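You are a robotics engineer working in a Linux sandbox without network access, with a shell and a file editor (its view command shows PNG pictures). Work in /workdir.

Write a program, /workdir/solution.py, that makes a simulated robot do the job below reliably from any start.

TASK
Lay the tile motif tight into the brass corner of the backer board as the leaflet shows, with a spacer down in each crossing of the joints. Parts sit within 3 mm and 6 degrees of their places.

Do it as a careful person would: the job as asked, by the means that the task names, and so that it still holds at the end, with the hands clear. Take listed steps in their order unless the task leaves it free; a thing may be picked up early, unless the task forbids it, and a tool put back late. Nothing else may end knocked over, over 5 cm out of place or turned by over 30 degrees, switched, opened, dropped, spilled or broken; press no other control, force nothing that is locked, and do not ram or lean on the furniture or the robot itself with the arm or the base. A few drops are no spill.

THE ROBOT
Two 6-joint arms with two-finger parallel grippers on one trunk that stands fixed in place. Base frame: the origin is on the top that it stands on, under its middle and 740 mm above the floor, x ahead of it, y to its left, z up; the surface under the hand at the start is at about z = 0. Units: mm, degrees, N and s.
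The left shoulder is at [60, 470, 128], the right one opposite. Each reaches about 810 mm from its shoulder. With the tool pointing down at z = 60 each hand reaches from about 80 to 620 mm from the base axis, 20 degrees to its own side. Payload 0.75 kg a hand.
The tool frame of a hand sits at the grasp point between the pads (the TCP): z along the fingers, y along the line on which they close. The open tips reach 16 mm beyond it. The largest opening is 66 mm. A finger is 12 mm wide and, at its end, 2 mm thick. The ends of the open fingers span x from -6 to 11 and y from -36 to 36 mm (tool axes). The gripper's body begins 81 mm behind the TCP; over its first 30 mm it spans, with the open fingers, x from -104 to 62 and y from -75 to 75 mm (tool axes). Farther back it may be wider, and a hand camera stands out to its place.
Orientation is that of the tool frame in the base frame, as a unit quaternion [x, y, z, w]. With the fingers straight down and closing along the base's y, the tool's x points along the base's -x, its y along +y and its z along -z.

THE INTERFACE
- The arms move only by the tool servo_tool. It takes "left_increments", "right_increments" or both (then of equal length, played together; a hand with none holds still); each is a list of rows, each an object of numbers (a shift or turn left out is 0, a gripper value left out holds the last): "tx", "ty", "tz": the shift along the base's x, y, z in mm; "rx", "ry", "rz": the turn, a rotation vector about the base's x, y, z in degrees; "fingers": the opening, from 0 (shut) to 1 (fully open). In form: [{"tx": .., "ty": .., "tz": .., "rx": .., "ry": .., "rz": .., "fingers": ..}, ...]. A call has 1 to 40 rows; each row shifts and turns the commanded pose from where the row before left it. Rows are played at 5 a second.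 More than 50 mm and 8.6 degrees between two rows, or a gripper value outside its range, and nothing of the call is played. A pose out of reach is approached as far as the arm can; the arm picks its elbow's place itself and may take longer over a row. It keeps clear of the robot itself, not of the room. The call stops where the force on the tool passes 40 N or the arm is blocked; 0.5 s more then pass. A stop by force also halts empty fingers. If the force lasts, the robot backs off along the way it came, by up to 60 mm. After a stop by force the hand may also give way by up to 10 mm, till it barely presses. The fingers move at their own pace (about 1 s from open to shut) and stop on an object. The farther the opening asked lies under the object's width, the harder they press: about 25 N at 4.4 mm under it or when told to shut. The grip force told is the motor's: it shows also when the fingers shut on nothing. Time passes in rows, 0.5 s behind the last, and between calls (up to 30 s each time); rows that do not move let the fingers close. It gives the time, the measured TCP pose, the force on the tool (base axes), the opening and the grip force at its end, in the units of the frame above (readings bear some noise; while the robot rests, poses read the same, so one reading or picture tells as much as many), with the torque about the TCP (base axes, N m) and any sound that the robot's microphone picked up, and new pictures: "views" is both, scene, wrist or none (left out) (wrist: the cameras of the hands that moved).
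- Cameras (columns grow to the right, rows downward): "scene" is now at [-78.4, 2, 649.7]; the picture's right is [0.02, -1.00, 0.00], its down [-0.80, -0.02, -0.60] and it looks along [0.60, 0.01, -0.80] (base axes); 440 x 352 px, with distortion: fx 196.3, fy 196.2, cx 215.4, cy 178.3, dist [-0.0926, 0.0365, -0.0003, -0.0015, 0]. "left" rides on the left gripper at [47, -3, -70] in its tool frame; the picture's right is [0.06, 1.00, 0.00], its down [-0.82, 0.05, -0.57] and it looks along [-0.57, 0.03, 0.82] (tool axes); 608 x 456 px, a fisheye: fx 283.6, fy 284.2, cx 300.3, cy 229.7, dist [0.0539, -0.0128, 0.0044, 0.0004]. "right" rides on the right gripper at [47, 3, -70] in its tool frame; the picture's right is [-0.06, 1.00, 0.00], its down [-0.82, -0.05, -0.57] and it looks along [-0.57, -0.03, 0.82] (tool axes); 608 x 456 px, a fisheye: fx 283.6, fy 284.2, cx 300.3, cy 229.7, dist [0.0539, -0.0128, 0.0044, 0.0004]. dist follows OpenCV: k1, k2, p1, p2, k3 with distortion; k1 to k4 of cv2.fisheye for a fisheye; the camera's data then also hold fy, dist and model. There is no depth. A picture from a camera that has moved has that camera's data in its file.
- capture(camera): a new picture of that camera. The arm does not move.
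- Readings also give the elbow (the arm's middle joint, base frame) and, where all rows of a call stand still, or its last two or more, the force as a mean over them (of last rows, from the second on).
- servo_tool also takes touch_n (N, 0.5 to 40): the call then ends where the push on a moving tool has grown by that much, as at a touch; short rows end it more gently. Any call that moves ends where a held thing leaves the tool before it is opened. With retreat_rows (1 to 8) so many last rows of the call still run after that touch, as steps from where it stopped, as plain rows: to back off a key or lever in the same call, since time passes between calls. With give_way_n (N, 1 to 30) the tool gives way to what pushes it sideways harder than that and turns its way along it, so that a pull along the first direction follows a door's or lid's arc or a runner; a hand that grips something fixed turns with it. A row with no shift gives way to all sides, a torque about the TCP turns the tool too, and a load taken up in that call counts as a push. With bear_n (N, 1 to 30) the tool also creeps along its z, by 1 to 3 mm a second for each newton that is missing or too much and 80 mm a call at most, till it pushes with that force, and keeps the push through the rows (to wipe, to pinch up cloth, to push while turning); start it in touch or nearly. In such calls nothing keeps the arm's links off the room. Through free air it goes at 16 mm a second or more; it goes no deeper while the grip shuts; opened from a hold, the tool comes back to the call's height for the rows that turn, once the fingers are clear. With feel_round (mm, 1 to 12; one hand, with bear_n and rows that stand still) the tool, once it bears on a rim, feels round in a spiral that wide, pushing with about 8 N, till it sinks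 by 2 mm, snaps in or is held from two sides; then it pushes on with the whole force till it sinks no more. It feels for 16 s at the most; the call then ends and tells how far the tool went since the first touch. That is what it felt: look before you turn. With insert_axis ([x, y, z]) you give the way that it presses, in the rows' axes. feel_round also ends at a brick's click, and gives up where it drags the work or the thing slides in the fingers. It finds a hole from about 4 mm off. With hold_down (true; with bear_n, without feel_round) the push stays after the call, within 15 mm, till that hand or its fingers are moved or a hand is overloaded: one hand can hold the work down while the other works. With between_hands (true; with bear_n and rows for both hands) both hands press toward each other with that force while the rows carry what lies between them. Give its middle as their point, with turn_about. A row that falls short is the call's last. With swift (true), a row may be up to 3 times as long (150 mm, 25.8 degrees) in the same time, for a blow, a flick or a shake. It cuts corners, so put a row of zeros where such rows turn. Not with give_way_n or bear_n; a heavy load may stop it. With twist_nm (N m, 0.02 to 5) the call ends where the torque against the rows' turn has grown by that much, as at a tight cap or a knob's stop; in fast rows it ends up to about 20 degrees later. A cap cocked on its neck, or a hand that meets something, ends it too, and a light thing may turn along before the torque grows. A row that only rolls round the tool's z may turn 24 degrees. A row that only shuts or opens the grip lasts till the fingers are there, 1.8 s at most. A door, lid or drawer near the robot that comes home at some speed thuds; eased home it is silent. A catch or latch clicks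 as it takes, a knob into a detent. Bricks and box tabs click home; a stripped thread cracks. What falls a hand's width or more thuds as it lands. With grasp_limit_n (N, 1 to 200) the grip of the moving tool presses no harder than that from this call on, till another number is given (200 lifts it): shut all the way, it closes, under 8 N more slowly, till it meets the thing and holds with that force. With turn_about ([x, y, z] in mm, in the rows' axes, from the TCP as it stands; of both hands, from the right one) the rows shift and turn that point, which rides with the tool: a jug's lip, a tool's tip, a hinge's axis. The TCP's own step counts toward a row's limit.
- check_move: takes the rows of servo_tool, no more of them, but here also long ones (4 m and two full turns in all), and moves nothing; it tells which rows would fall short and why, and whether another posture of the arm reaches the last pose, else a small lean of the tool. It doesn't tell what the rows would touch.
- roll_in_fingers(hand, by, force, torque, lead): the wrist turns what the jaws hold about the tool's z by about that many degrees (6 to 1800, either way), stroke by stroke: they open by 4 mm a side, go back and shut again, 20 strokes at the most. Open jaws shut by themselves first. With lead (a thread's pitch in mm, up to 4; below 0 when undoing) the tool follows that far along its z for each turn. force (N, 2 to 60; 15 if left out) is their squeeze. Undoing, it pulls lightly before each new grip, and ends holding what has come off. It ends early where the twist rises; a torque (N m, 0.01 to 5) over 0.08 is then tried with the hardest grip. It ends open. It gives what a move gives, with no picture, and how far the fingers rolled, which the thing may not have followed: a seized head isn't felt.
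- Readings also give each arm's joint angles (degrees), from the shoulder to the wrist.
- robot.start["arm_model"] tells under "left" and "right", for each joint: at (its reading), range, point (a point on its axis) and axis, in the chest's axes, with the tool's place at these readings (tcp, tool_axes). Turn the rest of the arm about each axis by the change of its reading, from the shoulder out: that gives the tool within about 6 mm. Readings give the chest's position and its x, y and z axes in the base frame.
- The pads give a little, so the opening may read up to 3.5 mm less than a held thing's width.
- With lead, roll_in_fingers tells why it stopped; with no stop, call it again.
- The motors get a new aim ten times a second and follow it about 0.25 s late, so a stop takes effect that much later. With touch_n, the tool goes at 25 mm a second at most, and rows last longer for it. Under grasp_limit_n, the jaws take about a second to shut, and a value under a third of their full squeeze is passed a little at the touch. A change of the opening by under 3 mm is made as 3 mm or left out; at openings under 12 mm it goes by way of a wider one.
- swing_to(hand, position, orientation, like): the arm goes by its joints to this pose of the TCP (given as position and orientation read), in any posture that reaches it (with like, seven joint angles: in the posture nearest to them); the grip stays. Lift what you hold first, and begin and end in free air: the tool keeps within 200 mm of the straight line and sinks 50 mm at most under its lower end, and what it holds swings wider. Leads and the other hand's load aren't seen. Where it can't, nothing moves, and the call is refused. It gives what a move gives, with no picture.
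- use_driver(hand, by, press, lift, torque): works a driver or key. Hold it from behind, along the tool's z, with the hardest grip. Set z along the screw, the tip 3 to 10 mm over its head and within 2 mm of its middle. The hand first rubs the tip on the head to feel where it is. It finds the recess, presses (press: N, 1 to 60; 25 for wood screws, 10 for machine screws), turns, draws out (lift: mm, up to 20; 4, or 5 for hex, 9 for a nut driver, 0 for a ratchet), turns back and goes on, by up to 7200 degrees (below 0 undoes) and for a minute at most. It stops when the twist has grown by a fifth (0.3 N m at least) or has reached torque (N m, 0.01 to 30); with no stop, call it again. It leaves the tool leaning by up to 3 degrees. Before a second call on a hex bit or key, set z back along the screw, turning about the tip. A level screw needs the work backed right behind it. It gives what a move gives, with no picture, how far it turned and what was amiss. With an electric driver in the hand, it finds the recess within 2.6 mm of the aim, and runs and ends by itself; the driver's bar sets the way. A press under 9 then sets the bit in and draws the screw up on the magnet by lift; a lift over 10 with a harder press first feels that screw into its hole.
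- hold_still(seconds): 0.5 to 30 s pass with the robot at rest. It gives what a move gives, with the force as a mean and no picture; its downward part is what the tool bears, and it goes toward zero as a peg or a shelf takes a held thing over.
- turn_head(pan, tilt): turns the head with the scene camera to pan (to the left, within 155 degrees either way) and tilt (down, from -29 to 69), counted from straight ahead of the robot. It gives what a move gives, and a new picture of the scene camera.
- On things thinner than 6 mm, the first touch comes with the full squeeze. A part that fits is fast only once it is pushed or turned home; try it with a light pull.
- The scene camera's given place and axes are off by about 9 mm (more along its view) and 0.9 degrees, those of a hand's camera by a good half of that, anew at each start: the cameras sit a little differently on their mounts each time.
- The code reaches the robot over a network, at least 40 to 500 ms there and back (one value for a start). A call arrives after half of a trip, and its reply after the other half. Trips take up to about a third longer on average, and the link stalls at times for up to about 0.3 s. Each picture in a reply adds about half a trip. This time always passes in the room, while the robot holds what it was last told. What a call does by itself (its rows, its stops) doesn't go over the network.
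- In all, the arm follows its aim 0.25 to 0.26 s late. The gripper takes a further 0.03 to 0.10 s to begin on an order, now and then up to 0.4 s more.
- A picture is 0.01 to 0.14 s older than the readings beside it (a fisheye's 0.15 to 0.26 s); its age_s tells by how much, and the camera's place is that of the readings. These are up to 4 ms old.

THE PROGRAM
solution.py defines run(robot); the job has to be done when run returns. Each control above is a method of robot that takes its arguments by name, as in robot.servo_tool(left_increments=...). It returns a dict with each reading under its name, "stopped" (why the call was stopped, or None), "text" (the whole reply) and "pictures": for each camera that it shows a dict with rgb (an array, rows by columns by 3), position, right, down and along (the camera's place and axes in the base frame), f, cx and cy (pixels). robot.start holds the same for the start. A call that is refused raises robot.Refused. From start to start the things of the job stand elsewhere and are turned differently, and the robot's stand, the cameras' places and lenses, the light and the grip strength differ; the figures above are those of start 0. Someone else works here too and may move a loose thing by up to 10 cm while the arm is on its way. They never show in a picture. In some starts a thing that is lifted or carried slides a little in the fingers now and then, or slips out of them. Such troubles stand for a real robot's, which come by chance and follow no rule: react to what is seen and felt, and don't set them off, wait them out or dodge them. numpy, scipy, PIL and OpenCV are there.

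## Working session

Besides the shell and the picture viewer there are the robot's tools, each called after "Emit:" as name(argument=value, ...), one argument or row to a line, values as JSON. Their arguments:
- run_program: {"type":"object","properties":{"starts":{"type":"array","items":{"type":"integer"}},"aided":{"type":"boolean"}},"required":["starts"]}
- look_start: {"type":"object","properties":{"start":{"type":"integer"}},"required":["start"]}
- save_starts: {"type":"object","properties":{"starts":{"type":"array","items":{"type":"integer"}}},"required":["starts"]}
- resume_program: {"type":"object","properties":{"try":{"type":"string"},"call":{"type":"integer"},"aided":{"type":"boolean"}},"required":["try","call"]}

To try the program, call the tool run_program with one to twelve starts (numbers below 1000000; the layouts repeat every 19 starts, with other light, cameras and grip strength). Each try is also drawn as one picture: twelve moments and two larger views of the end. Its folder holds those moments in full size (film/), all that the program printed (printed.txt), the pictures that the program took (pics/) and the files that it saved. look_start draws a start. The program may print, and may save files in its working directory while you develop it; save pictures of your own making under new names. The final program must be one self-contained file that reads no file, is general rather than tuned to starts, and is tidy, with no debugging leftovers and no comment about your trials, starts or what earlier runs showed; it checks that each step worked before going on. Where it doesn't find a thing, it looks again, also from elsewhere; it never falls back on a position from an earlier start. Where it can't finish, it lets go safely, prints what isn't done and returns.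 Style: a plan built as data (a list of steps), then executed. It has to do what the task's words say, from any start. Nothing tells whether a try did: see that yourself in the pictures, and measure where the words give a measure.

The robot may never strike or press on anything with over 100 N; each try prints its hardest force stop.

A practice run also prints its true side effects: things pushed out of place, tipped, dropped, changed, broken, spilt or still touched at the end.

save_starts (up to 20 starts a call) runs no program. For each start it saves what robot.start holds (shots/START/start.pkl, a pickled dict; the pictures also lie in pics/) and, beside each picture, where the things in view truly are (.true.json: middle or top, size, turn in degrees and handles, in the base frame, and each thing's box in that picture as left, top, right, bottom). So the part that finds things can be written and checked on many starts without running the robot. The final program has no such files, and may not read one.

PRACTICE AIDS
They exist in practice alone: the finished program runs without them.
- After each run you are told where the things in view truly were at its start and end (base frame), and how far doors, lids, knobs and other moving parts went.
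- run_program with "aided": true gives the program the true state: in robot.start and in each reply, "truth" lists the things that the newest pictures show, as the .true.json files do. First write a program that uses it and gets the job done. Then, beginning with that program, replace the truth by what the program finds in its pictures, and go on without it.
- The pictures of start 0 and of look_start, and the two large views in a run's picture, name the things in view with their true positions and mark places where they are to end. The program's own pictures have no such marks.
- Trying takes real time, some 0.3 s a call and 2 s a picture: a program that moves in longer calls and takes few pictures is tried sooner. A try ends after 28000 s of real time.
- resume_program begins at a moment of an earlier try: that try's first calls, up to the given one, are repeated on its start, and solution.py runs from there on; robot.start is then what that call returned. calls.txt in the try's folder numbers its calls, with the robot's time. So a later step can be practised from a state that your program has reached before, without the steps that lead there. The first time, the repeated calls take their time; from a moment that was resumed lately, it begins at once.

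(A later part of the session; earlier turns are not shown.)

Emit:
run_program(
  starts=[106,107,108,109,110,111,112,113,114,115,116,117],
)

```text
start 106: the program ran to its end; ended at 799 s after 333 calls; force stops 0; side effects: none; picture: runs/021_start106/film.png
truly, at the start (base frame, mm): backer board middle [314.0, 18.0, 18.0], turned -89.0 degrees; corner tile middle [221.0, 352.0, 17.0], turned 83.0 degrees; plain tile middle [386.0, 209.0, 17.0], turned -55.0 degrees; corner tile middle [342.0, 415.0, 16.0], turned 53.0 degrees; plain tile middle [305.0, 250.0, 17.0], turned -90.0 degrees; plain tile middle [150.0, 332.0, 14.0], turned -96.0 degrees; plain tile middle [230.0, -145.0, 29.0], turned -90.0 degrees; corner tile middle [234.0, 203.0, 17.0], turned -115.0 degrees; plain tile middle [230.0, -305.0, 29.0], turned -90.0 degrees; corner tile middle [230.0, -225.0, 29.0], turned 0.0 degrees; tile spacer middle [332.0, -175.0, 29.0], turned -90.0 degrees; tile spacer middle [332.0, -275.0, 29.0], turned -90.0 degrees; tile spacer middle [412.0, -175.0, 29.0], turned -90.0 degrees; tile spacer middle [358.0, -392.0, 10.0], turned -176.0 degrees; spacer parts board middle [300.0, -225.0, 12.0], turned -90.0 degrees; tile parts board middle [300.0, 295.0, 6.0], turned -90.0 degrees
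truly, at the end (base frame, mm): backer board middle [314.0, 18.0, 18.0], turned -89.0 degrees; corner tile middle [260.0, 71.0, 31.0], turned 1.0 degrees; plain tile middle [367.0, 18.0, 31.0], turned -179.0 degrees; corner tile middle [367.0, 72.0, 31.0], turned -89.0 degrees; plain tile middle [313.0, 71.0, 31.0], turned -179.0 degrees; plain tile middle [314.0, 18.0, 31.0], turned 1.0 degrees; plain tile middle [314.0, -37.0, 31.0], turned -90.0 degrees; corner tile middle [262.0, -36.0, 31.0], turned 91.0 degrees; plain tile middle [261.0, 17.0, 31.0], turned -90.0 degrees; corner tile middle [368.0, -34.0, 31.0], turned -179.0 degrees; tile spacer middle [341.0, -9.0, 41.0], turned 91.0 degrees; tile spacer middle [287.0, 45.0, 41.0], turned 91.0 degrees; tile spacer middle [340.0, 45.0, 41.0], turned 1.0 degrees; tile spacer middle [288.0, -9.0, 41.0], turned 1.0 degrees; tile parts board middle [300.0, 295.0, 6.0], turned -90.0 degrees; spacer parts board middle [300.0, -225.0, 12.0], turned -90.0 degrees
The motif is laid and its spacers are set.

start 107: the program ran to its end; ended at 812 s after 350 calls; force stops 0; side effects: none; picture: runs/021_start107/film.png
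truly, at the start (base frame, mm): backer board middle [298.0, 19.0, 18.0], turned -89.0 degrees; corner tile middle [349.0, 339.0, 17.0], turned -4.0 degrees; plain tile middle [431.0, 358.0, 17.0], turned 152.0 degrees; corner tile middle [242.0, 195.0, 17.0], turned 73.0 degrees; plain tile middle [322.0, 258.0, 17.0], turned -87.0 degrees; plain tile middle [234.0, 295.0, 17.0], turned 154.0 degrees; plain tile middle [280.0, -145.0, 29.0], turned -90.0 degrees; corner tile middle [280.0, 422.0, 15.0], turned -167.0 degrees; plain tile middle [280.0, -305.0, 29.0], turned -90.0 degrees; corner tile middle [280.0, -225.0, 29.0], turned 0.0 degrees; tile spacer middle [382.0, -175.0, 29.0], turned -90.0 degrees; tile spacer middle [169.0, -158.0, 10.0], turned -42.0 degrees; tile spacer middle [531.0, -245.0, 13.0], turned -140.0 degrees; tile spacer middle [462.0, -275.0, 29.0], turned -90.0 degrees; spacer parts board middle [350.0, -225.0, 12.0], turned -90.0 degrees; orange t-shirt middle [624.0, 9.0, 50.0], its own corners (two of the hem, then the upper outer ends) [[723.0, -34.0, 6.0], [690.0, -16.0, 5.0], [720.0, 49.0, 35.0], [720.0, 34.0, 8.0]], the middle of its top edge [565.0, 30.0, 82.0], 13% lying open
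truly, at the end (base frame, mm): backer board middle [298.0, 19.0, 18.0], turned -89.0 degrees; corner tile middle [350.0, 73.0, 31.0], turned -89.0 degrees; plain tile middle [351.0, 20.0, 31.0], turned 91.0 degrees; corner tile middle [243.0, 72.0, 31.0], turned 1.0 degrees; plain tile middle [297.0, 72.0, 31.0], turned 1.0 degrees; plain tile middle [298.0, 19.0, 31.0], turned -89.0 degrees; plain tile middle [298.0, -34.0, 31.0], turned 1.0 degrees; corner tile middle [352.0, -33.0, 31.0], turned -179.0 degrees; plain tile middle [244.0, 18.0, 31.0], turned -179.0 degrees; corner tile middle [246.0, -34.0, 31.0], turned 91.0 degrees; tile spacer middle [271.0, 46.0, 41.0], turned -179.0 degrees; tile spacer middle [272.0, -8.0, 41.0], turned -179.0 degrees; tile spacer middle [324.0, 46.0, 41.0], turned -89.0 degrees; tile spacer middle [325.0, -7.0, 41.0], turned 91.0 degrees; tile parts board middle [314.0, 302.0, 6.0], turned -87.0 degrees; spacer parts board middle [350.0, -225.0, 12.0], turned -90.0 degrees
truly, parts that move: cabinet jack release button slides from 0 (shut) to 3 (open) mm: -0 at the start, -0 to -0 on the way, -0 at the end
The motif is laid and its spacers are set.

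start 108: the program ran to its end; ended at 917 s after 361 calls; force stops 0; side effects: none; picture: runs/021_start108/film.png
truly, at the start (base frame, mm): backer board middle [340.0, 85.0, 18.0], turned -90.0 degrees; corner tile middle [452.0, 270.0, 17.0], turned 43.0 degrees; plain tile middle [467.0, 389.0, 17.0], turned -159.0 degrees; corner tile middle [356.0, 334.0, 17.0], turned -154.0 degrees; plain tile middle [348.0, 250.0, 17.0], turned -113.0 degrees; plain tile middle [295.0, 440.0, 17.0], turned 77.0 degrees; plain tile middle [214.0, -131.0, 29.0], turned -86.0 degrees; corner tile middle [227.0, 307.0, 17.0], turned 72.0 degrees; plain tile middle [225.0, -290.0, 29.0], turned -86.0 degrees; corner tile middle [219.0, -210.0, 29.0], turned 4.0 degrees; tile spacer middle [317.0, -153.0, 29.0], turned -86.0 degrees; tile spacer middle [324.0, -253.0, 29.0], turned -86.0 degrees; tile spacer middle [445.0, -156.0, 13.0], turned -51.0 degrees; tile spacer middle [404.0, -248.0, 29.0], turned -86.0 degrees; spacer parts board middle [289.0, -205.0, 12.0], turned -86.0 degrees; tile parts board middle [354.0, 353.0, 6.0], turned -92.0 degrees
truly, at the end (base frame, mm): backer board middle [340.0, 85.0, 18.0], turned -90.0 degrees; corner tile middle [393.0, 138.0, 31.0], turned -90.0 degrees; plain tile middle [393.0, 85.0, 31.0], turned 90.0 degrees; corner tile middle [288.0, 138.0, 31.0], turned 0.0 degrees; plain tile middle [340.0, 138.0, 31.0], turned 0.0 degrees; plain tile middle [340.0, 85.0, 31.0], turned 180.0 degrees; plain tile middle [340.0, 32.0, 31.0], turned -90.0 degrees; corner tile middle [393.0, 33.0, 31.0], turned -179.0 degrees; plain tile middle [285.0, 85.0, 31.0], turned -179.0 degrees; corner tile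 middle [287.0, 33.0, 31.0], turned 90.0 degrees; tile spacer middle [313.0, 59.0, 41.0], turned -180.0 degrees; tile spacer middle [314.0, 112.0, 41.0], turned 180.0 degrees; tile spacer middle [367.0, 112.0, 41.0], turned 0.0 degrees; tile spacer middle [366.0, 59.0, 41.0], turned -179.0 degrees; tile parts board middle [355.0, 353.0, 6.0], turned -92.0 degrees; spacer parts board middle [288.0, -206.0, 12.0], turned -86.0 degrees
lay the corner tile in row 1, column 3: the left arm stopped short: stopped in row 6 (left hand): the held thing left the tool; the commanded pose is now the measured one
lay the teal tile in row 3, column 2: a teal part is not where it was
The motif is laid and its spacers are set.

start 109: the program ran to its end; ended at 947 s after 364 calls; force stops 0; side effects: none; picture: runs/021_start109/film.png
truly, at the start (base frame, mm): backer board middle [340.0, -15.0, 18.0], turned -90.0 degrees; corner tile middle [422.0, 142.0, 17.0], turned -37.0 degrees; plain tile middle [421.0, 273.0, 17.0], turned 8.0 degrees; corner tile middle [286.0, 370.0, 14.0], turned -88.0 degrees; plain tile middle [377.0, 365.0, 16.0], turned -58.0 degrees; plain tile middle [199.0, 338.0, 13.0], turned 91.0 degrees; plain tile middle [280.0, -195.0, 29.0], turned -90.0 degrees; corner tile middle [277.0, 263.0, 17.0], turned 66.0 degrees; plain tile middle [280.0, -355.0, 29.0], turned -90.0 degrees; corner tile middle [280.0, -275.0, 29.0], turned 0.0 degrees; tile spacer middle [382.0, -225.0, 29.0], turned -90.0 degrees; tile spacer middle [382.0, -325.0, 29.0], turned -90.0 degrees; tile spacer middle [462.0, -225.0, 29.0], turned -90.0 degrees; tile spacer middle [470.0, -405.0, 12.0], turned -39.0 degrees; spacer parts board middle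 [350.0, -275.0, 12.0], turned -90.0 degrees; tile parts board middle [350.0, 245.0, 6.0], turned -90.0 degrees
truly, at the end (base frame, mm): backer board middle [340.0, -15.0, 18.0], turned -90.0 degrees; corner tile middle [287.0, 38.0, 31.0], turned 0.0 degrees; plain tile middle [393.0, -15.0, 31.0], turned -90.0 degrees; corner tile middle [287.0, -68.0, 31.0], turned 90.0 degrees; plain tile middle [340.0, 38.0, 31.0], turned -90.0 degrees; plain tile middle [340.0, -15.0, 31.0], turned 180.0 degrees; plain tile middle [340.0, -68.0, 31.0], turned 0.0 degrees; corner tile middle [393.0, 38.0, 31.0], turned -90.0 degrees; plain tile middle [287.0, -15.0, 31.0], turned -90.0 degrees; corner tile middle [393.0, -68.0, 31.0], turned -180.0 degrees; tile spacer middle [367.0, -42.0, 41.0], turned 0.0 degrees; tile spacer middle [367.0, 12.0, 41.0], turned 90.0 degrees; tile spacer middle [314.0, 12.0, 41.0], turned -90.0 degrees; tile spacer middle [313.0, -42.0, 41.0], turned -180.0 degrees; spacer parts board middle [350.0, -275.0, 12.0], turned -90.0 degrees; tile parts board middle [350.0, 244.0, 6.0], turned -90.0 degrees
lay the corner tile in row 3, column 1: the left arm stopped short: stopped in row 5 (left hand): the held thing left the tool; the commanded pose is now the measured one
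The motif is laid and its spacers are set.

start 110: the program ran to its end; ended at 818 s after 349 calls; force stops 0; side effects: none; picture: runs/021_start110/film.png
truly, at the start (base frame, mm): backer board middle [240.0, -23.0, 18.0], turned -91.0 degrees; corner tile middle [412.0, 171.0, 17.0], turned -46.0 degrees; plain tile middle [404.0, 366.0, 17.0], turned 43.0 degrees; corner tile middle [309.0, 341.0, 17.0], turned 83.0 degrees; plain tile middle [313.0, 230.0, 17.0], turned -52.0 degrees; plain tile middle [227.0, 335.0, 17.0], turned -179.0 degrees; plain tile middle [280.0, -195.0, 29.0], turned -90.0 degrees; corner tile middle [210.0, 156.0, 17.0], turned -117.0 degrees; plain tile middle [280.0, -355.0, 29.0], turned -90.0 degrees; corner tile middle [280.0, -275.0, 29.0], turned 0.0 degrees; tile spacer middle [382.0, -225.0, 29.0], turned -90.0 degrees; tile spacer middle [386.0, -438.0, 10.0], turned 168.0 degrees; tile spacer middle [462.0, -225.0, 29.0], turned -90.0 degrees; tile spacer middle [462.0, -325.0, 29.0], turned -90.0 degrees; spacer parts board middle [350.0, -275.0, 12.0], turned -90.0 degrees; tile parts board middle [307.0, 255.0, 6.0], turned -89.0 degrees
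truly, at the end (base frame, mm): backer board middle [240.0, -23.0, 18.0], turned -91.0 degrees; corner tile middle [295.0, 29.0, 31.0], turned -91.0 degrees; plain tile middle [187.0, -22.0, 31.0], turned -91.0 degrees; corner tile middle [188.0, 31.0, 31.0], turned -1.0 degrees; plain tile middle [241.0, 30.0, 31.0], turned -91.0 degrees; plain tile middle [240.0, -23.0, 31.0], turned -1.0 degrees; plain tile middle [239.0, -76.0, 31.0], turned -91.0 degrees; corner tile middle [186.0, -75.0, 31.0], turned 89.0 degrees; plain tile middle [294.0, -25.0, 31.0], turned 179.0 degrees; corner tile middle [293.0, -77.0, 31.0], turned 179.0 degrees; tile spacer middle [268.0, 3.0, 41.0], turned -1.0 degrees; tile spacer middle [213.0, -49.0, 41.0], turned -90.0 degrees; tile spacer middle [267.0, -50.0, 41.0], turned -92.0 degrees; tile spacer middle [214.0, 4.0, 41.0], turned 89.0 degrees; spacer parts board middle [350.0, -275.0, 12.0], turned -90.0 degrees; tile parts board middle [307.0, 255.0, 6.0], turned -89.0 degrees
truly, parts that move: cabinet jack release button slides from 0 (shut) to 3 (open) mm: -0 at the start, -0 to -0 on the way, -0 at the end
The motif is laid and its spacers are set.

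start 111: the program ran to its end; ended at 731 s after 333 calls; force stops 0; side effects: none; picture: runs/021_start111/film.png
truly, at the start (base frame, mm): backer board middle [348.0, -20.0, 18.0], turned -93.0 degrees; corner tile middle [409.0, 157.0, 17.0], turned 67.0 degrees; plain tile middle [375.0, 363.0, 17.0], turned 81.0 degrees; corner tile middle [447.0, 321.0, 17.0], turned -134.0 degrees; plain tile middle [336.0, 207.0, 17.0], turned -94.0 degrees; plain tile middle [249.0, 347.0, 17.0], turned 8.0 degrees; plain tile middle [260.0, -210.0, 29.0], turned -95.0 degrees; corner tile middle [240.0, 191.0, 17.0], turned -138.0 degrees; plain tile middle [246.0, -370.0, 29.0], turned -95.0 degrees; corner tile middle [253.0, -290.0, 29.0], turned -5.0 degrees; tile spacer middle [359.0, -249.0, 29.0], turned -95.0 degrees; tile spacer middle [350.0, -349.0, 29.0], turned -95.0 degrees; tile spacer middle [439.0, -257.0, 29.0], turned -95.0 degrees; tile spacer middle [430.0, -356.0, 29.0], turned -95.0 degrees; tile parts board middle [334.0, 252.0, 6.0], turned -94.0 degrees; spacer parts board middle [323.0, -296.0, 12.0], turned -95.0 degrees
truly, at the end (base frame, mm): backer board middle [348.0, -20.0, 18.0], turned -93.0 degrees; corner tile middle [404.0, 30.0, 31.0], turned -93.0 degrees; plain tile middle [295.0, -18.0, 31.0], turned 178.0 degrees; corner tile middle [292.0, -71.0, 31.0], turned 87.0 degrees; plain tile middle [350.0, 33.0, 31.0], turned 177.0 degrees; plain tile middle [348.0, -20.0, 31.0], turned 87.0 degrees; plain tile middle [345.0, -73.0, 31.0], turned 87.0 degrees; corner tile middle [297.0, 35.0, 31.0], turned -3.0 degrees; plain tile middle [401.0, -23.0, 31.0], turned 87.0 degrees; corner tile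 middle [398.0, -76.0, 31.0], turned 177.0 degrees; tile spacer middle [376.0, 5.0, 41.0], turned -2.0 degrees; tile spacer middle [323.0, 8.0, 41.0], turned -2.0 degrees; tile spacer middle [320.0, -45.0, 41.0], turned 88.0 degrees; tile spacer middle [373.0, -48.0, 41.0], turned 87.0 degrees; spacer parts board middle [322.0, -297.0, 12.0], turned -95.0 degrees; tile parts board middle [338.0, 251.0, 6.0], turned -95.0 degrees
truly, parts that move: cabinet jack release button slides from 0 (shut) to 3 (open) mm: -0 at the start, -0 to -0 on the way, -0 at the end
The motif is laid and its spacers are set.

start 112: the program ran to its end; ended at 857 s after 338 calls; force stops 0; side effects: none; picture: runs/021_start112/film.png
truly, at the start (base frame, mm): backer board middle [372.0, -21.0, 18.0], turned -93.0 degrees; corner tile middle [238.0, 207.0, 17.0], turned 79.0 degrees; plain tile middle [369.0, 355.0, 15.0], turned -73.0 degrees; corner tile middle [389.0, 261.0, 17.0], turned 2.0 degrees; plain tile middle [310.0, 201.0, 17.0], turned 153.0 degrees; plain tile middle [412.0, 167.0, 17.0], turned 83.0 degrees; plain tile middle [265.0, -186.0, 29.0], turned -90.0 degrees; corner tile middle [244.0, 365.0, 15.0], turned -136.0 degrees; plain tile middle [265.0, -346.0, 29.0], turned -90.0 degrees; corner tile middle [265.0, -266.0, 29.0], turned 0.0 degrees; tile spacer middle [499.0, -369.0, 10.0], turned -109.0 degrees; tile spacer middle [367.0, -316.0, 29.0], turned -90.0 degrees; tile spacer middle [447.0, -216.0, 29.0], turned -90.0 degrees; tile spacer middle [442.0, -396.0, 13.0], turned -157.0 degrees; spacer parts board middle [335.0, -266.0, 12.0], turned -90.0 degrees; tile parts board middle [322.0, 235.0, 6.0], turned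 -94.0 degrees
truly, at the end (base frame, mm): backer board middle [373.0, -21.0, 18.0], turned -93.0 degrees; corner tile middle [322.0, 35.0, 31.0], turned -3.0 degrees; plain tile middle [319.0, -18.0, 31.0], turned 87.0 degrees; corner tile middle [428.0, 30.0, 31.0], turned -93.0 degrees; plain tile middle [374.0, 33.0, 31.0], turned -3.0 degrees; plain tile middle [372.0, -20.0, 31.0], turned -3.0 degrees; plain tile middle [369.0, -74.0, 31.0], turned 177.0 degrees; corner tile middle [317.0, -71.0, 31.0], turned 87.0 degrees; plain tile middle [426.0, -23.0, 31.0], turned 177.0 degrees; corner tile middle [423.0, -76.0, 31.0], turned 177.0 degrees; tile spacer middle [344.0, -46.0, 41.0], turned 87.0 degrees; tile spacer middle [401.0, 5.0, 41.0], turned 177.0 degrees; tile spacer middle [397.0, -48.0, 41.0], turned -2.0 degrees; tile spacer middle [347.0, 7.0, 41.0], turned -3.0 degrees; spacer parts board middle [335.0, -267.0, 12.0], turned -90.0 degrees; tile parts board middle [322.0, 235.0, 6.0], turned -94.0 degrees
truly, parts that move: cabinet jack release button slides from 0 (shut) to 3 (open) mm: -0 at the start, -0 to -0 on the way, -0 at the end
set spacer 3: a spacer part is not where it was
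The motif is laid and its spacers are set.

start 113: the program ran to its end; ended at 891 s after 354 calls; force stops 0; side effects: none; picture: runs/021_start113/film.png
truly, at the start (base frame, mm): backer board middle [303.0, 76.0, 18.0], turned -176.0 degrees; corner tile middle [383.0, 248.0, 17.0], turned -172.0 degrees; plain tile middle [370.0, 443.0, 17.0], turned 170.0 degrees; corner tile middle [262.0, 458.0, 17.0], turned -57.0 degrees; plain tile middle [238.0, 369.0, 17.0], turned 7.0 degrees; plain tile middle [455.0, 471.0, 14.0], turned -65.0 degrees; plain tile middle [192.0, -138.0, 29.0], turned -82.0 degrees; corner tile middle [239.0, 294.0, 17.0], turned 64.0 degrees; plain tile middle [215.0, -296.0, 29.0], turned -82.0 degrees; corner tile middle [204.0, -217.0, 29.0], turned 8.0 degrees; tile spacer middle [297.0, -153.0, 29.0], turned -82.0 degrees; tile spacer middle [312.0, -252.0, 29.0], turned -82.0 degrees; tile spacer middle [377.0, -141.0, 29.0], turned -82.0 degrees; tile spacer middle [504.0, -254.0, 10.0], turned -80.0 degrees; spacer parts board middle [273.0, -207.0, 12.0], turned -82.0 degrees; tile parts board middle [350.0, 345.0, 6.0], turned -90.0 degrees
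truly, at the end (base frame, mm): backer board middle [303.0, 76.0, 18.0], turned -176.0 degrees; corner tile middle [353.0, 133.0, 31.0], turned -86.0 degrees; plain tile middle [299.0, 129.0, 31.0], turned 4.0 degrees; corner tile middle [360.0, 27.0, 31.0], turned -176.0 degrees; plain tile middle [356.0, 80.0, 31.0], turned -176.0 degrees; plain tile middle [303.0, 77.0, 31.0], turned -86.0 degrees; plain tile middle [249.0, 73.0, 31.0], turned 4.0 degrees; corner tile middle [247.0, 126.0, 31.0], turned 4.0 degrees; plain tile middle [306.0, 23.0, 31.0], turned -176.0 degrees; corner tile middle [254.0, 19.0, 31.0], turned 94.0 degrees; tile spacer middle [332.0, 51.0, 41.0], turned -176.0 degrees; tile spacer middle [328.0, 105.0, 41.0], turned -177.0 degrees; tile spacer middle [278.0, 48.0, 41.0], turned 4.0 degrees; tile spacer middle [275.0, 101.0, 41.0], turned 94.0 degrees; tile parts board middle [350.0, 345.0, 6.0], turned -90.0 degrees; spacer parts board middle [273.0, -207.0, 12.0], turned -82.0 degrees
lay the blue tile in row 2, column 3: a blue part is not where it was
lay the blue tile in row 2, column 3: a blue part is not where it was
The motif is laid and its spacers are set.

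start 114: the program ran to its end; ended at 789 s after 311 calls; force stops 0; side effects: none; picture: runs/021_start114/film.png
truly, at the start (base frame, mm): backer board middle [302.0, -24.0, 18.0], turned -179.0 degrees; corner tile middle [386.0, 141.0, 16.0], turned 89.0 degrees; plain tile middle [458.0, 307.0, 17.0], turned -79.0 degrees; corner tile middle [377.0, 323.0, 17.0], turned -71.0 degrees; plain tile middle [463.0, 181.0, 17.0], turned 0.0 degrees; plain tile middle [221.0, 225.0, 17.0], turned 34.0 degrees; plain tile middle [264.0, -191.0, 29.0], turned -89.0 degrees; corner tile middle [224.0, 369.0, 17.0], turned 86.0 degrees; plain tile middle [266.0, -351.0, 29.0], turned -89.0 degrees; corner tile middle [265.0, -271.0, 29.0], turned 1.0 degrees; tile spacer middle [367.0, -219.0, 29.0], turned -89.0 degrees; tile spacer middle [408.0, -398.0, 13.0], turned -128.0 degrees; tile spacer middle [489.0, -240.0, 13.0], turned -134.0 degrees; tile spacer middle [448.0, -318.0, 29.0], turned -89.0 degrees; spacer parts board middle [335.0, -270.0, 12.0], turned -89.0 degrees; tile parts board middle [332.0, 258.0, 6.0], turned -90.0 degrees
truly, at the end (base frame, mm): backer board middle [302.0, -24.0, 18.0], turned -179.0 degrees; corner tile middle [250.0, -79.0, 31.0], turned 91.0 degrees; plain tile middle [301.0, 30.0, 31.0], turned -179.0 degrees; corner tile middle [354.0, 30.0, 31.0], turned -89.0 degrees; plain tile middle [248.0, -25.0, 31.0], turned -88.0 degrees; plain tile middle [302.0, -24.0, 31.0], turned -89.0 degrees; plain tile middle [355.0, -23.0, 31.0], turned 91.0 degrees; corner tile middle [248.0, 28.0, 31.0], turned 1.0 degrees; plain tile middle [303.0, -78.0, 31.0], turned -179.0 degrees; corner tile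 middle [356.0, -76.0, 31.0], turned -179.0 degrees; tile spacer middle [276.0, -52.0, 41.0], turned 91.0 degrees; tile spacer middle [329.0, -50.0, 41.0], turned -90.0 degrees; tile spacer middle [275.0, 2.0, 41.0], turned -89.0 degrees; tile spacer middle [328.0, 3.0, 41.0], turned 1.0 degrees; spacer parts board middle [336.0, -270.0, 12.0], turned -89.0 degrees; tile parts board middle [332.0, 259.0, 6.0], turned -90.0 degrees
truly, parts that move: cabinet jack release button slides from 0 (shut) to 3 (open) mm: -0 at the start, -0 to -0 on the way, -0 at the end; cabinet jack lifting plate slides from 0 (shut) to 200 (open) mm: -0 at the start, -0 to -0 on the way, -0 at the end
The motif is laid and its spacers are set.

start 115: the program ran to its end; ended at 1000 s after 408 calls; force stops 0; side effects: none; picture: runs/021_start115/film.png
truly, at the start (base frame, mm): backer board middle [354.0, -21.0, 18.0], turned -89.0 degrees; corner tile middle [248.0, 354.0, 17.0], turned -2.0 degrees; plain tile middle [395.0, 371.0, 14.0], turned -109.0 degrees; corner tile middle [265.0, 279.0, 17.0], turned 65.0 degrees; plain tile middle [344.0, 157.0, 17.0], turned 137.0 degrees; plain tile middle [437.0, 146.0, 17.0], turned 60.0 degrees; plain tile middle [265.0, -196.0, 29.0], turned -96.0 degrees; corner tile middle [204.0, 198.0, 16.0], turned -107.0 degrees; plain tile middle [248.0, -355.0, 29.0], turned -96.0 degrees; corner tile middle [257.0, -276.0, 29.0], turned -6.0 degrees; tile spacer middle [364.0, -237.0, 29.0], turned -96.0 degrees; tile spacer middle [353.0, -336.0, 29.0], turned -96.0 degrees; tile spacer middle [443.0, -246.0, 29.0], turned -96.0 degrees; tile spacer middle [482.0, -305.0, 13.0], turned 19.0 degrees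; spacer parts board middle [326.0, -283.0, 12.0], turned -96.0 degrees; tile parts board middle [348.0, 243.0, 6.0], turned -88.0 degrees
truly, at the end (base frame, mm): backer board middle [354.0, -21.0, 18.0], turned -89.0 degrees; corner tile middle [302.0, -76.0, 31.0], turned 91.0 degrees; plain tile middle [301.0, -23.0, 31.0], turned 92.0 degrees; corner tile middle [406.0, 33.0, 31.0], turned -89.0 degrees; plain tile middle [353.0, 32.0, 31.0], turned -89.0 degrees; plain tile middle [355.0, -21.0, 31.0], turned 2.0 degrees; plain tile middle [356.0, -74.0, 31.0], turned -179.0 degrees; corner tile middle [300.0, 31.0, 31.0], turned 1.0 degrees; plain tile middle [408.0, -20.0, 31.0], turned -179.0 degrees; corner tile middle [409.0, -73.0, 31.0], turned -179.0 degrees; tile spacer middle [382.0, -47.0, 41.0], turned 1.0 degrees; tile spacer middle [328.0, 5.0, 41.0], turned -179.0 degrees; tile spacer middle [329.0, -48.0, 41.0], turned -88.0 degrees; tile spacer middle [380.0, 6.0, 41.0], turned 92.0 degrees; spacer parts board middle [326.0, -283.0, 12.0], turned -96.0 degrees; tile parts board middle [348.0, 243.0, 6.0], turned -88.0 degrees
truly, parts that move: cabinet jack release button slides from 0 (shut) to 3 (open) mm: -0 at the start, -0 to -0 on the way, -0 at the end
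lay the blue tile in row 2, column 3: the right arm stopped short: stopped in row 6 (right hand): the held thing left the tool; the commanded pose is now the measured one
set spacer 1: a spacer does not go into its crossing
The motif is laid and its spacers are set.

start 116: the program ran to its end; ended at 892 s after 355 calls; force stops 0; side effects: none; picture: runs/021_start116/film.png
truly, at the start (base frame, mm): backer board middle [340.0, -15.0, 18.0], turned -90.0 degrees; corner tile middle [440.0, 200.0, 17.0], turned -90.0 degrees; plain tile middle [457.0, 275.0, 17.0], turned 123.0 degrees; corner tile middle [262.0, 371.0, 14.0], turned -43.0 degrees; plain tile middle [319.0, 168.0, 17.0], turned -132.0 degrees; plain tile middle [248.0, 268.0, 17.0], turned 150.0 degrees; plain tile middle [218.0, -266.0, 29.0], turned -72.0 degrees; corner tile middle [220.0, 143.0, 17.0], turned -51.0 degrees; plain tile middle [266.0, -418.0, 29.0], turned -72.0 degrees; corner tile middle [242.0, -342.0, 29.0], turned 18.0 degrees; tile spacer middle [324.0, -263.0, 29.0], turned -72.0 degrees; tile spacer middle [355.0, -359.0, 29.0], turned -72.0 degrees; tile spacer middle [401.0, -239.0, 29.0], turned -72.0 degrees; tile spacer middle [472.0, -424.0, 13.0], turned -50.0 degrees; tile parts board middle [350.0, 245.0, 6.0], turned -90.0 degrees; orange t-shirt middle [624.0, -41.0, 50.0], its own corners (two of the hem, then the upper outer ends) [[723.0, -84.0, 6.0], [690.0, -66.0, 5.0], [720.0, -1.0, 35.0], [720.0, -16.0, 8.0]], the middle of its top edge [565.0, -20.0, 82.0], 13% lying open
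truly, at the end (base frame, mm): backer board middle [340.0, -15.0, 18.0], turned -90.0 degrees; corner tile middle [393.0, 38.0, 31.0], turned -90.0 degrees; plain tile middle [287.0, -15.0, 31.0], turned 0.0 degrees; corner tile middle [287.0, -69.0, 31.0], turned 90.0 degrees; plain tile middle [340.0, 38.0, 31.0], turned 0.0 degrees; plain tile middle [340.0, -15.0, 31.0], turned -90.0 degrees; plain tile middle [341.0, -68.0, 31.0], turned 90.0 degrees; corner tile middle [287.0, 38.0, 31.0], turned 0.0 degrees; plain tile middle [393.0, -15.0, 31.0], turned 90.0 degrees; corner tile middle [393.0, -68.0, 31.0], turned -180.0 degrees; tile spacer middle [367.0, -42.0, 41.0], turned 0.0 degrees; tile spacer middle [314.0, 12.0, 41.0], turned -178.0 degrees; tile spacer middle [314.0, -42.0, 41.0], turned -179.0 degrees; tile spacer middle [367.0, 11.0, 41.0], turned 90.0 degrees; spacer parts board middle [309.0, -321.0, 12.0], turned -72.0 degrees; tile parts board middle [350.0, 245.0, 6.0], turned -90.0 degrees
truly, parts that move: cabinet jack release button slides from 0 (shut) to 3 (open) mm: -0 at the start, -0 to -0 on the way, -0 at the end
The motif is laid and its spacers are set.

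start 117: the program ran to its end; ended at 730 s after 338 calls; force stops 0; side effects: none; picture: runs/021_start117/film.png
truly, at the start (base frame, mm): backer board middle [306.0, 43.0, 18.0], turned -95.0 degrees; corner tile middle [384.0, 272.0, 17.0], turned 21.0 degrees; plain tile middle [389.0, 420.0, 14.0], turned 177.0 degrees; corner tile middle [295.0, 385.0, 17.0], turned 101.0 degrees; plain tile middle [228.0, 233.0, 17.0], turned -102.0 degrees; plain tile middle [153.0, 268.0, 15.0], turned -170.0 degrees; plain tile middle [217.0, -146.0, 29.0], turned -88.0 degrees; corner tile middle [375.0, 347.0, 17.0], turned 2.0 degrees; plain tile middle [222.0, -305.0, 29.0], turned -88.0 degrees; corner tile middle [219.0, -226.0, 29.0], turned 2.0 degrees; tile spacer middle [320.0, -172.0, 29.0], turned -88.0 degrees; tile spacer middle [323.0, -272.0, 29.0], turned -88.0 degrees; tile spacer middle [400.0, -170.0, 29.0], turned -88.0 degrees; tile spacer middle [403.0, -270.0, 29.0], turned -88.0 degrees; spacer parts board middle [289.0, -223.0, 12.0], turned -88.0 degrees; tile parts board middle [300.0, 295.0, 6.0], turned -90.0 degrees
truly, at the end (base frame, mm): backer board middle [306.0, 43.0, 18.0], turned -95.0 degrees; corner tile middle [363.0, 92.0, 31.0], turned -94.0 degrees; plain tile middle [359.0, 38.0, 31.0], turned 85.0 degrees; corner tile middle [258.0, 100.0, 31.0], turned -5.0 degrees; plain tile middle [310.0, 96.0, 31.0], turned 176.0 degrees; plain tile middle [306.0, 42.0, 31.0], turned 86.0 degrees; plain tile middle [301.0, -11.0, 31.0], turned 85.0 degrees; corner tile middle [248.0, -6.0, 31.0], turned 85.0 degrees; plain tile middle [252.0, 47.0, 31.0], turned 85.0 degrees; corner tile middle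 [354.0, -14.0, 31.0], turned 175.0 degrees; tile spacer middle [335.0, 67.0, 41.0], turned -5.0 degrees; tile spacer middle [282.0, 71.0, 41.0], turned -5.0 degrees; tile spacer middle [330.0, 14.0, 41.0], turned -95.0 degrees; tile spacer middle [277.0, 18.0, 41.0], turned 85.0 degrees; tile parts board middle [300.0, 295.0, 6.0], turned -90.0 degrees; spacer parts board middle [289.0, -223.0, 12.0], turned -88.0 degrees
lay the teal tile in row 1, column 2: a teal tile does not lie as it did
The motif is laid and its spacers are set.
```

```bash
cd /workdir; ls runs/021_start113 runs/021_start113/film; cat > dev/v5.py <<'EOF'
import numpy as np
# backer x,y,yaw | corner tiles | plain tiles | spacers, as (x,y,yaw), copied from the reply
D={106:("314 18 -89","260 71 1,367 72 -89,262 -36 91,368 -34 -179","367 18 -179,313 71 -179,314 18 1,314 -37 -90,261 17 -90","341 -9 91,287 45 91,340 45 1,288 -9 1"),
107:("298 19 -89","350 73 -89,243 72 1,352 -33 -179,246 -34 91","351 20 91,297 72 1,298 19 -89,298 -34 1,244 18 -179","271 46 -179,272 -8 -179,324 46 -89,325 -7 91"),
108:("340 85 -90","393 138 -90,288 138 0,393 33 -179,287 33 90","393 85 90,340 138 0,340 85 180,340 32 -90,285 85 -179","313 59 -180,314 112 180,367 112 0,366 59 -179"),
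109:("340 -15 -90","287 38 0,287 -68 90,393 38 -90,393 -68 -180","393 -15 -90,340 38 -90,340 -15 180,340 -68 0,287 -15 -90","367 -42 0,367 12 90,314 12 -90,313 -42 -180"),
110:("240 -23 -91","295 29 -91,188 31 -1,186 -75 89,293 -77 179","187 -22 -91,241 30 -91,240 -23 -1,239 -76 -91,294 -25 179","268 3 -1,213 -49 -90,267 -50 -92,214 4 89"),
111:("348 -20 -93","404 30 -93,292 -71 87,297 35 -3,398 -76 177","295 -18 178,350 33 177,348 -20 87,345 -73 87,401 -23 87","376 5 -2,323 8 -2,320 -45 88,373 -48 87"),
112:("373 -21 -93","322 35 -3,428 30 -93,317 -71 87,423 -76 177","319 -18 87,374 33 -3,372 -20 -3,369 -74 177,426 -23 177","344 -46 87,401 5 177,397 -48 -2,347 7 -3"),
113:("303 76 -176","353 133 -86,360 27 -176,247 126 4,254 19 94","299 129 4,356 80 -176,303 77 -86,249 73 4,306 23 -176","332 51 -176,328 105 -177,278 48 4,275 101 94"),
114:("302 -24 -179","250 -79 91,354 30 -89,248 28 1,356 -76 -179","301 30 -179,248 -25 -88,302 -24 -89,355 -23 91,303 -78 -179","276 -52 91,329 -50 -90,275 2 -89,328 3 1"),
115:("354 -21 -89","302 -76 91,406 33 -89,300 31 1,409 -73 -179","301 -23 92,353 32 -89,355 -21 2,356 -74 -179,408 -20 -179","382 -47 1,328 5 -179,329 -48 -88,380 6 92"),
116:("340 -15 -90","393 38 -90,287 -69 90,287 38 0,393 -68 -180","287 -15 0,340 38 0,340 -15 -90,341 -68 90,393 -15 90","367 -42 0,314 12 -178,314 -42 -179,367 11 90"),
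117:("306 43 -95","363 92 -94,258 100 -5,248 -6 85,354 -14 175","359 38 85,310 96 176,306 42 86,301 -11 85,252 47 85","335 67 -5,282 71 -5,330 14 -95,277 18 85")}
w=lambda a,p:(a+p/2)%p-p/2
for s,v in D.items():
    B,C,P,S=[np.array([x.split() for x in t.split(',')],float) for t in v];a=np.radians(B[0,2]);R=np.array([[np.cos(a),-np.sin(a)],[np.sin(a),np.cos(a)]])
    loc=lambda T:(T[:,:2]-B[0,:2])@R
    T=np.vstack([C,P]);l=loc(T);g=np.round(l/53);ls=loc(S);gs=np.sign(ls)
    way=np.degrees(np.arctan2(*np.sign(loc(C)).T[::-1]))-135
    print(s,'slots',len(set(map(tuple,g))),len(set(map(tuple,gs))),'tile %.1f mm %.0f deg'%(np.linalg.norm(l-53*g,axis=1).max(),abs(w(T[:,2]-B[0,2],90)).max()),'corner way %.0f'%abs(w(C[:,2]-B[0,2]-way,360)).max(),'spacer %.1f mm %.0f deg'%(np.linalg.norm(ls-26.5*gs,axis=1).max(),abs(w(S[:,2]-B[0,2],90)).max()))
EOF
python3 dev/v5.py
```

```text
runs/021_start113:
calls.txt
film
film.png
pics
printed.txt
solution.py

runs/021_start113/film:
00_0s.png
01_34s.png
02_74s.png
03_100s.png
04_148s.png
05_212s.png
06_297s.png
07_423s.png
08_580s.png
09_685s.png
10_802s.png
11_891s.png
106 slots 9 4 tile 2.2 mm 1 deg corner way 0 spacer 1.0 mm 0 deg
107 slots 9 4 tile 1.4 mm 0 deg corner way 0 spacer 1.0 mm 0 deg
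108 slots 9 4 tile 2.0 mm 1 deg corner way 1 spacer 0.7 mm 1 deg
109 slots 9 4 tile 0.0 mm 0 deg corner way 0 spacer 0.7 mm 0 deg
110 slots 9 4 tile 1.5 mm 0 deg corner way 0 spacer 1.0 mm 1 deg
111 slots 9 4 tile 1.1 mm 1 deg corner way 0 spacer 0.2 mm 1 deg
112 slots 9 4 tile 2.1 mm 0 deg corner way 0 spacer 1.4 mm 1 deg
113 slots 9 4 tile 1.3 mm 0 deg corner way 0 spacer 0.8 mm 1 deg
114 slots 9 4 tile 1.1 mm 1 deg corner way 0 spacer 1.0 mm 1 deg
115 slots 9 4 tile 1.1 mm 1 deg corner way 0 spacer 1.0 mm 1 deg
116 slots 9 4 tile 1.0 mm 0 deg corner way 0 spacer 0.7 mm 2 deg
117 slots 9 4 tile 1.4 mm 1 deg corner way 1 spacer 1.0 mm 0 deg
```

View /workdir/runs/021_start113/film.png

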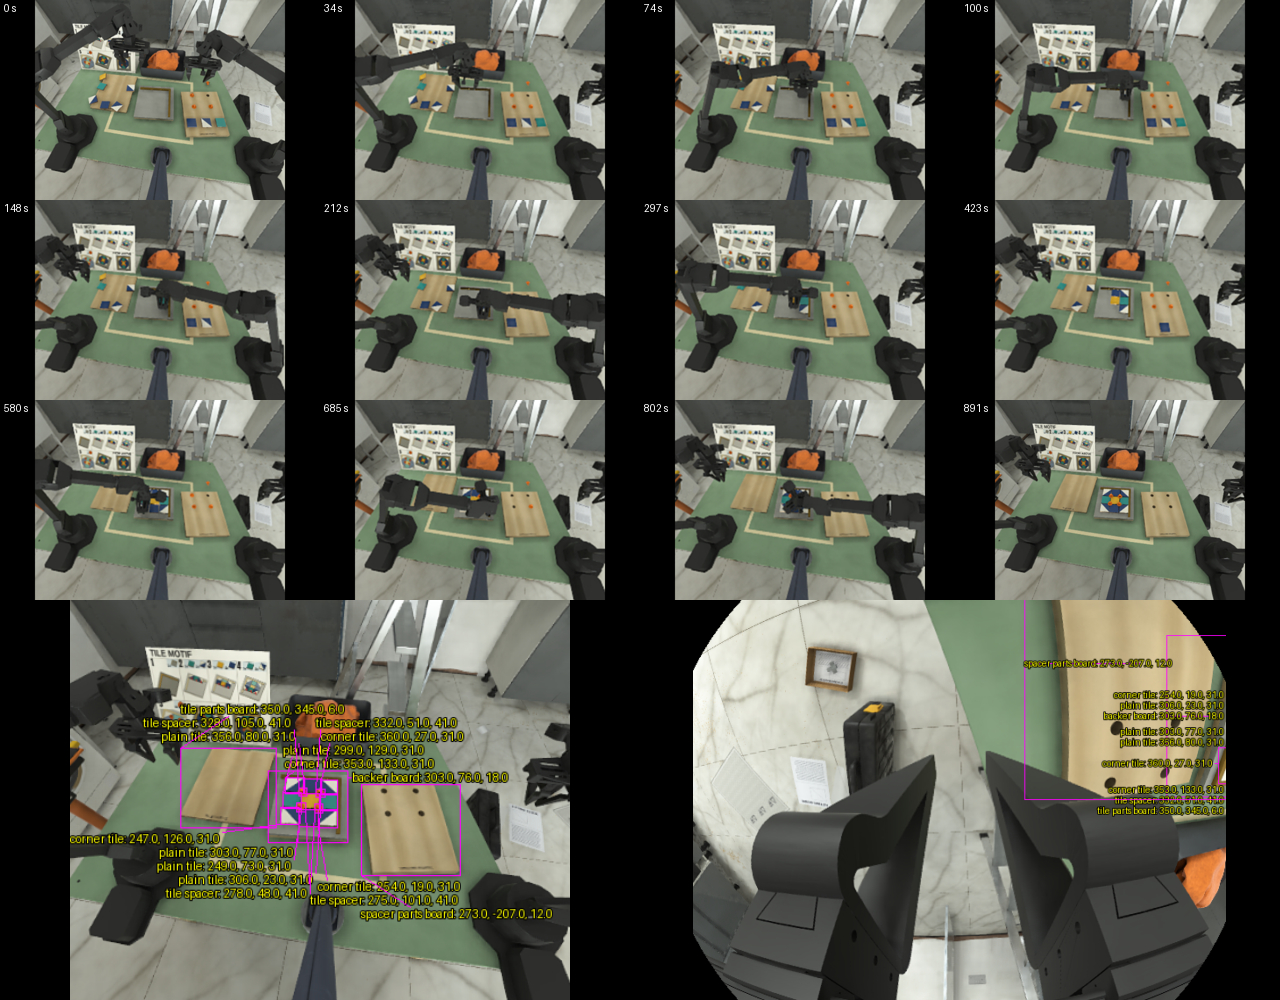

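```bash
cd /workdir; python3 - <<'EOF'
import glob,cv2,numpy as np
ims=[]
for s in range(106,118):
    f=sorted(glob.glob('runs/021_start%d/pics/*.png'%s))[-1];im=cv2.imread(f)[::-1,::-1][60:440,84:524].copy();im=cv2.resize(im,(330,285),interpolation=cv2.INTER_AREA);cv2.putText(im,str(s),(3,16),0,.6,(0,255,255),2);ims.append(im)
cv2.imwrite('view/a.png',np.vstack([np.hstack(ims[i:i+4]) for i in (0,4,8)]))
L=[]
for s in (108,113,114,116):
    im=cv2.imread(sorted(glob.glob('runs/021_start%d/film/*.png'%s))[-1]);L.append(im)
print(L[0].shape)
cv2.imwrite('view/b.png',np.vstack([np.hstack([cv2.resize(x[30:250,50:300],None,fx=2.6,fy=2.6,interpolation=cv2.INTER_CUBIC) for x in L[i:i+2]]) for i in (0,2)]))
EOF
for s in 108 109 115; do echo $s; grep -i -E "thud|sound|left the tool" runs/021_start$s/calls.txt | cut -c1-220 | head; done; grep -l -i thud runs/021_start*/calls.txt; head -c 600 runs/021_start108/calls.txt
```

```text
(400, 640, 3)
108
109
115
1 3.3 s servo_tool
2 6.4 s servo_tool
3 6.7 s capture
4 12.0 s servo_tool
5 18.1 s servo_tool
6 22.7 s servo_tool
7 27.5 s servo_tool
8 32.1 s servo_tool
9 35.8 s servo_tool
10 39.9 s servo_tool
11 42.7 s servo_tool
12 45.9 s servo_tool
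13 50.0 s servo_tool
14 52.1 s servo_tool
15 54.2 s servo_tool
16 55.9 s servo_tool
17 57.9 s servo_tool
18 62.2 s servo_tool
19 64.3 s servo_tool
20 66.2 s servo_tool
21 68.3 s servo_tool
22 69.9 s servo_tool
23 72.4 s servo_tool
24 74.8 s servo_tool
25 77.1 s servo_tool
26 79.0 s servo_tool
27 80.8 s servo_tool
28 82.7 s servo_tool
29 85.7 s servo_tool
30 87.
```

View /workdir/view/a.png

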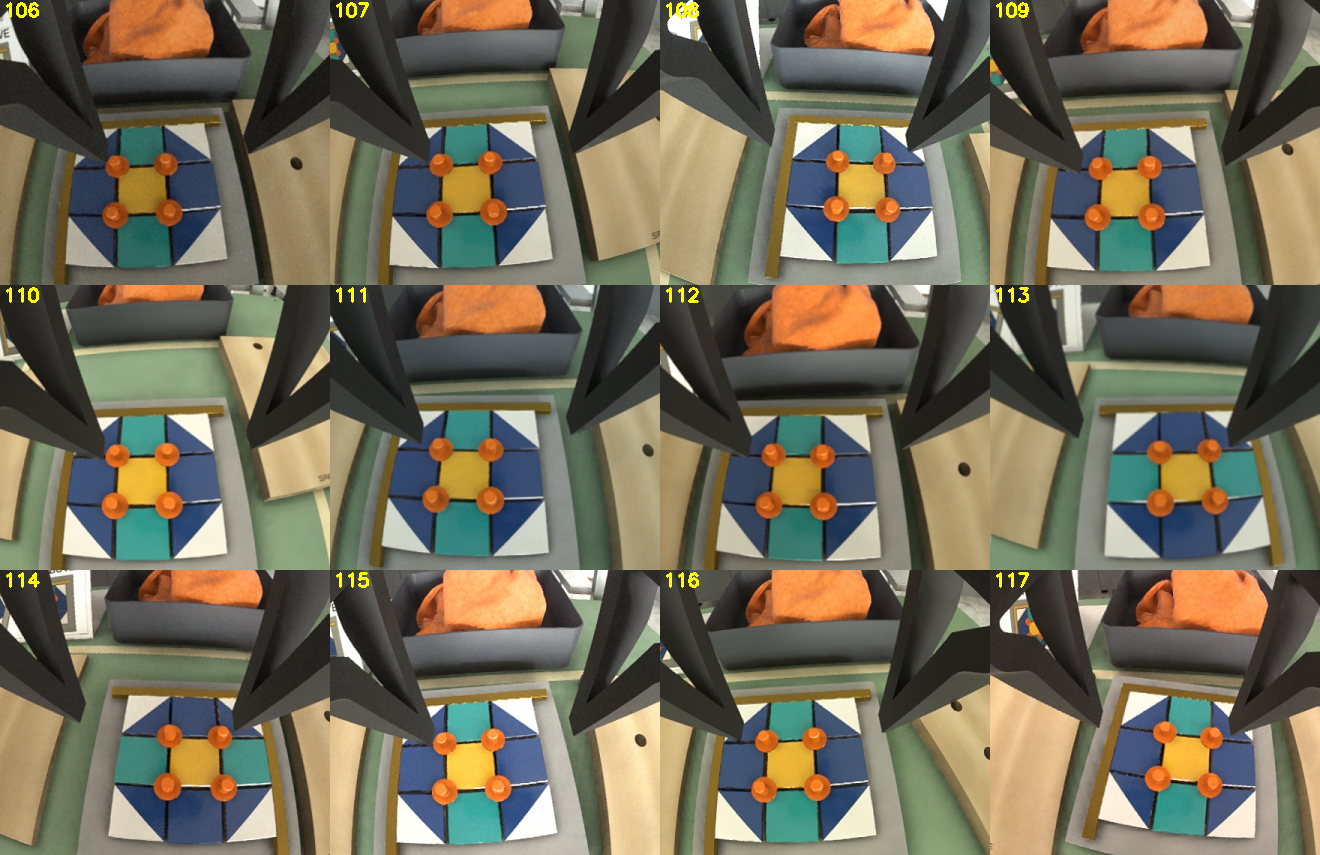

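View /workdir/view/b.png

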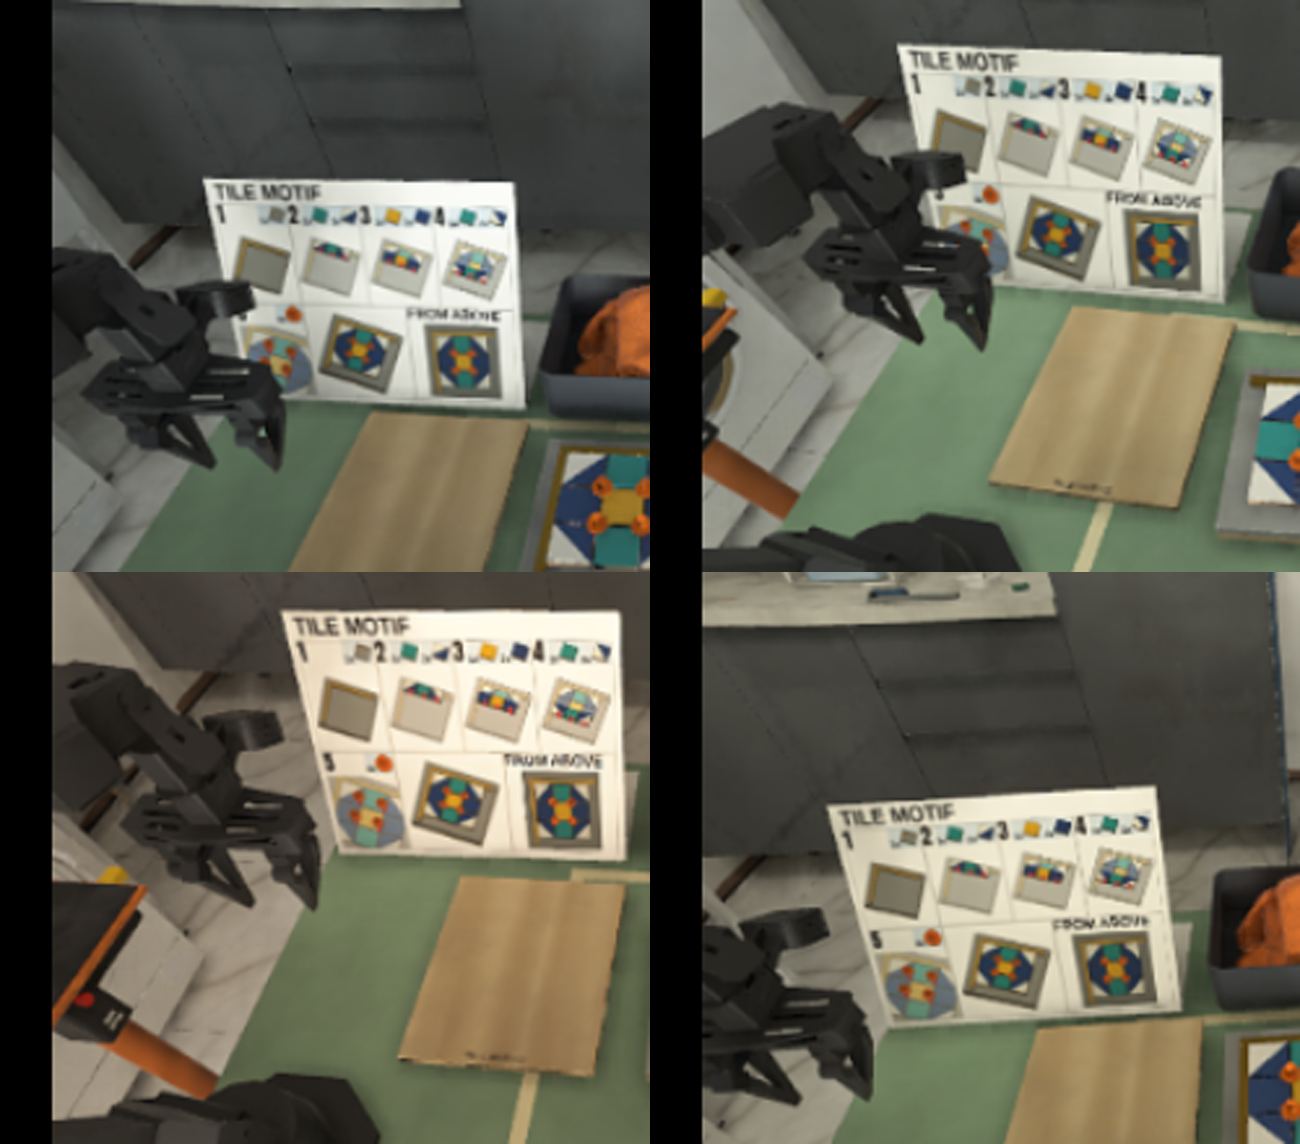

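```bash
cd /workdir && md5sum solution.py && wc -l solution.py && python3 -m py_compile solution.py && echo compiled && grep -nE "^(import|from) " solution.py; grep -nE "open\(|imread|imwrite|pickle|np\.load|np\.save|truth|DEBUG|TODO" solution.py | head
```

```text
c3d2158aa9ac0792a47d91604907fcd2  solution.py
2496 solution.py
compiled
6:import contextlib
7:import copy
8:import itertools
10:import cv2
11:import numpy as np
12:from scipy.linalg import block_diag
13:from scipy.ndimage import binary_fill_holes
14:from scipy.optimize import linear_sum_assignment
15:from scipy.spatial.transform import Rotation
```

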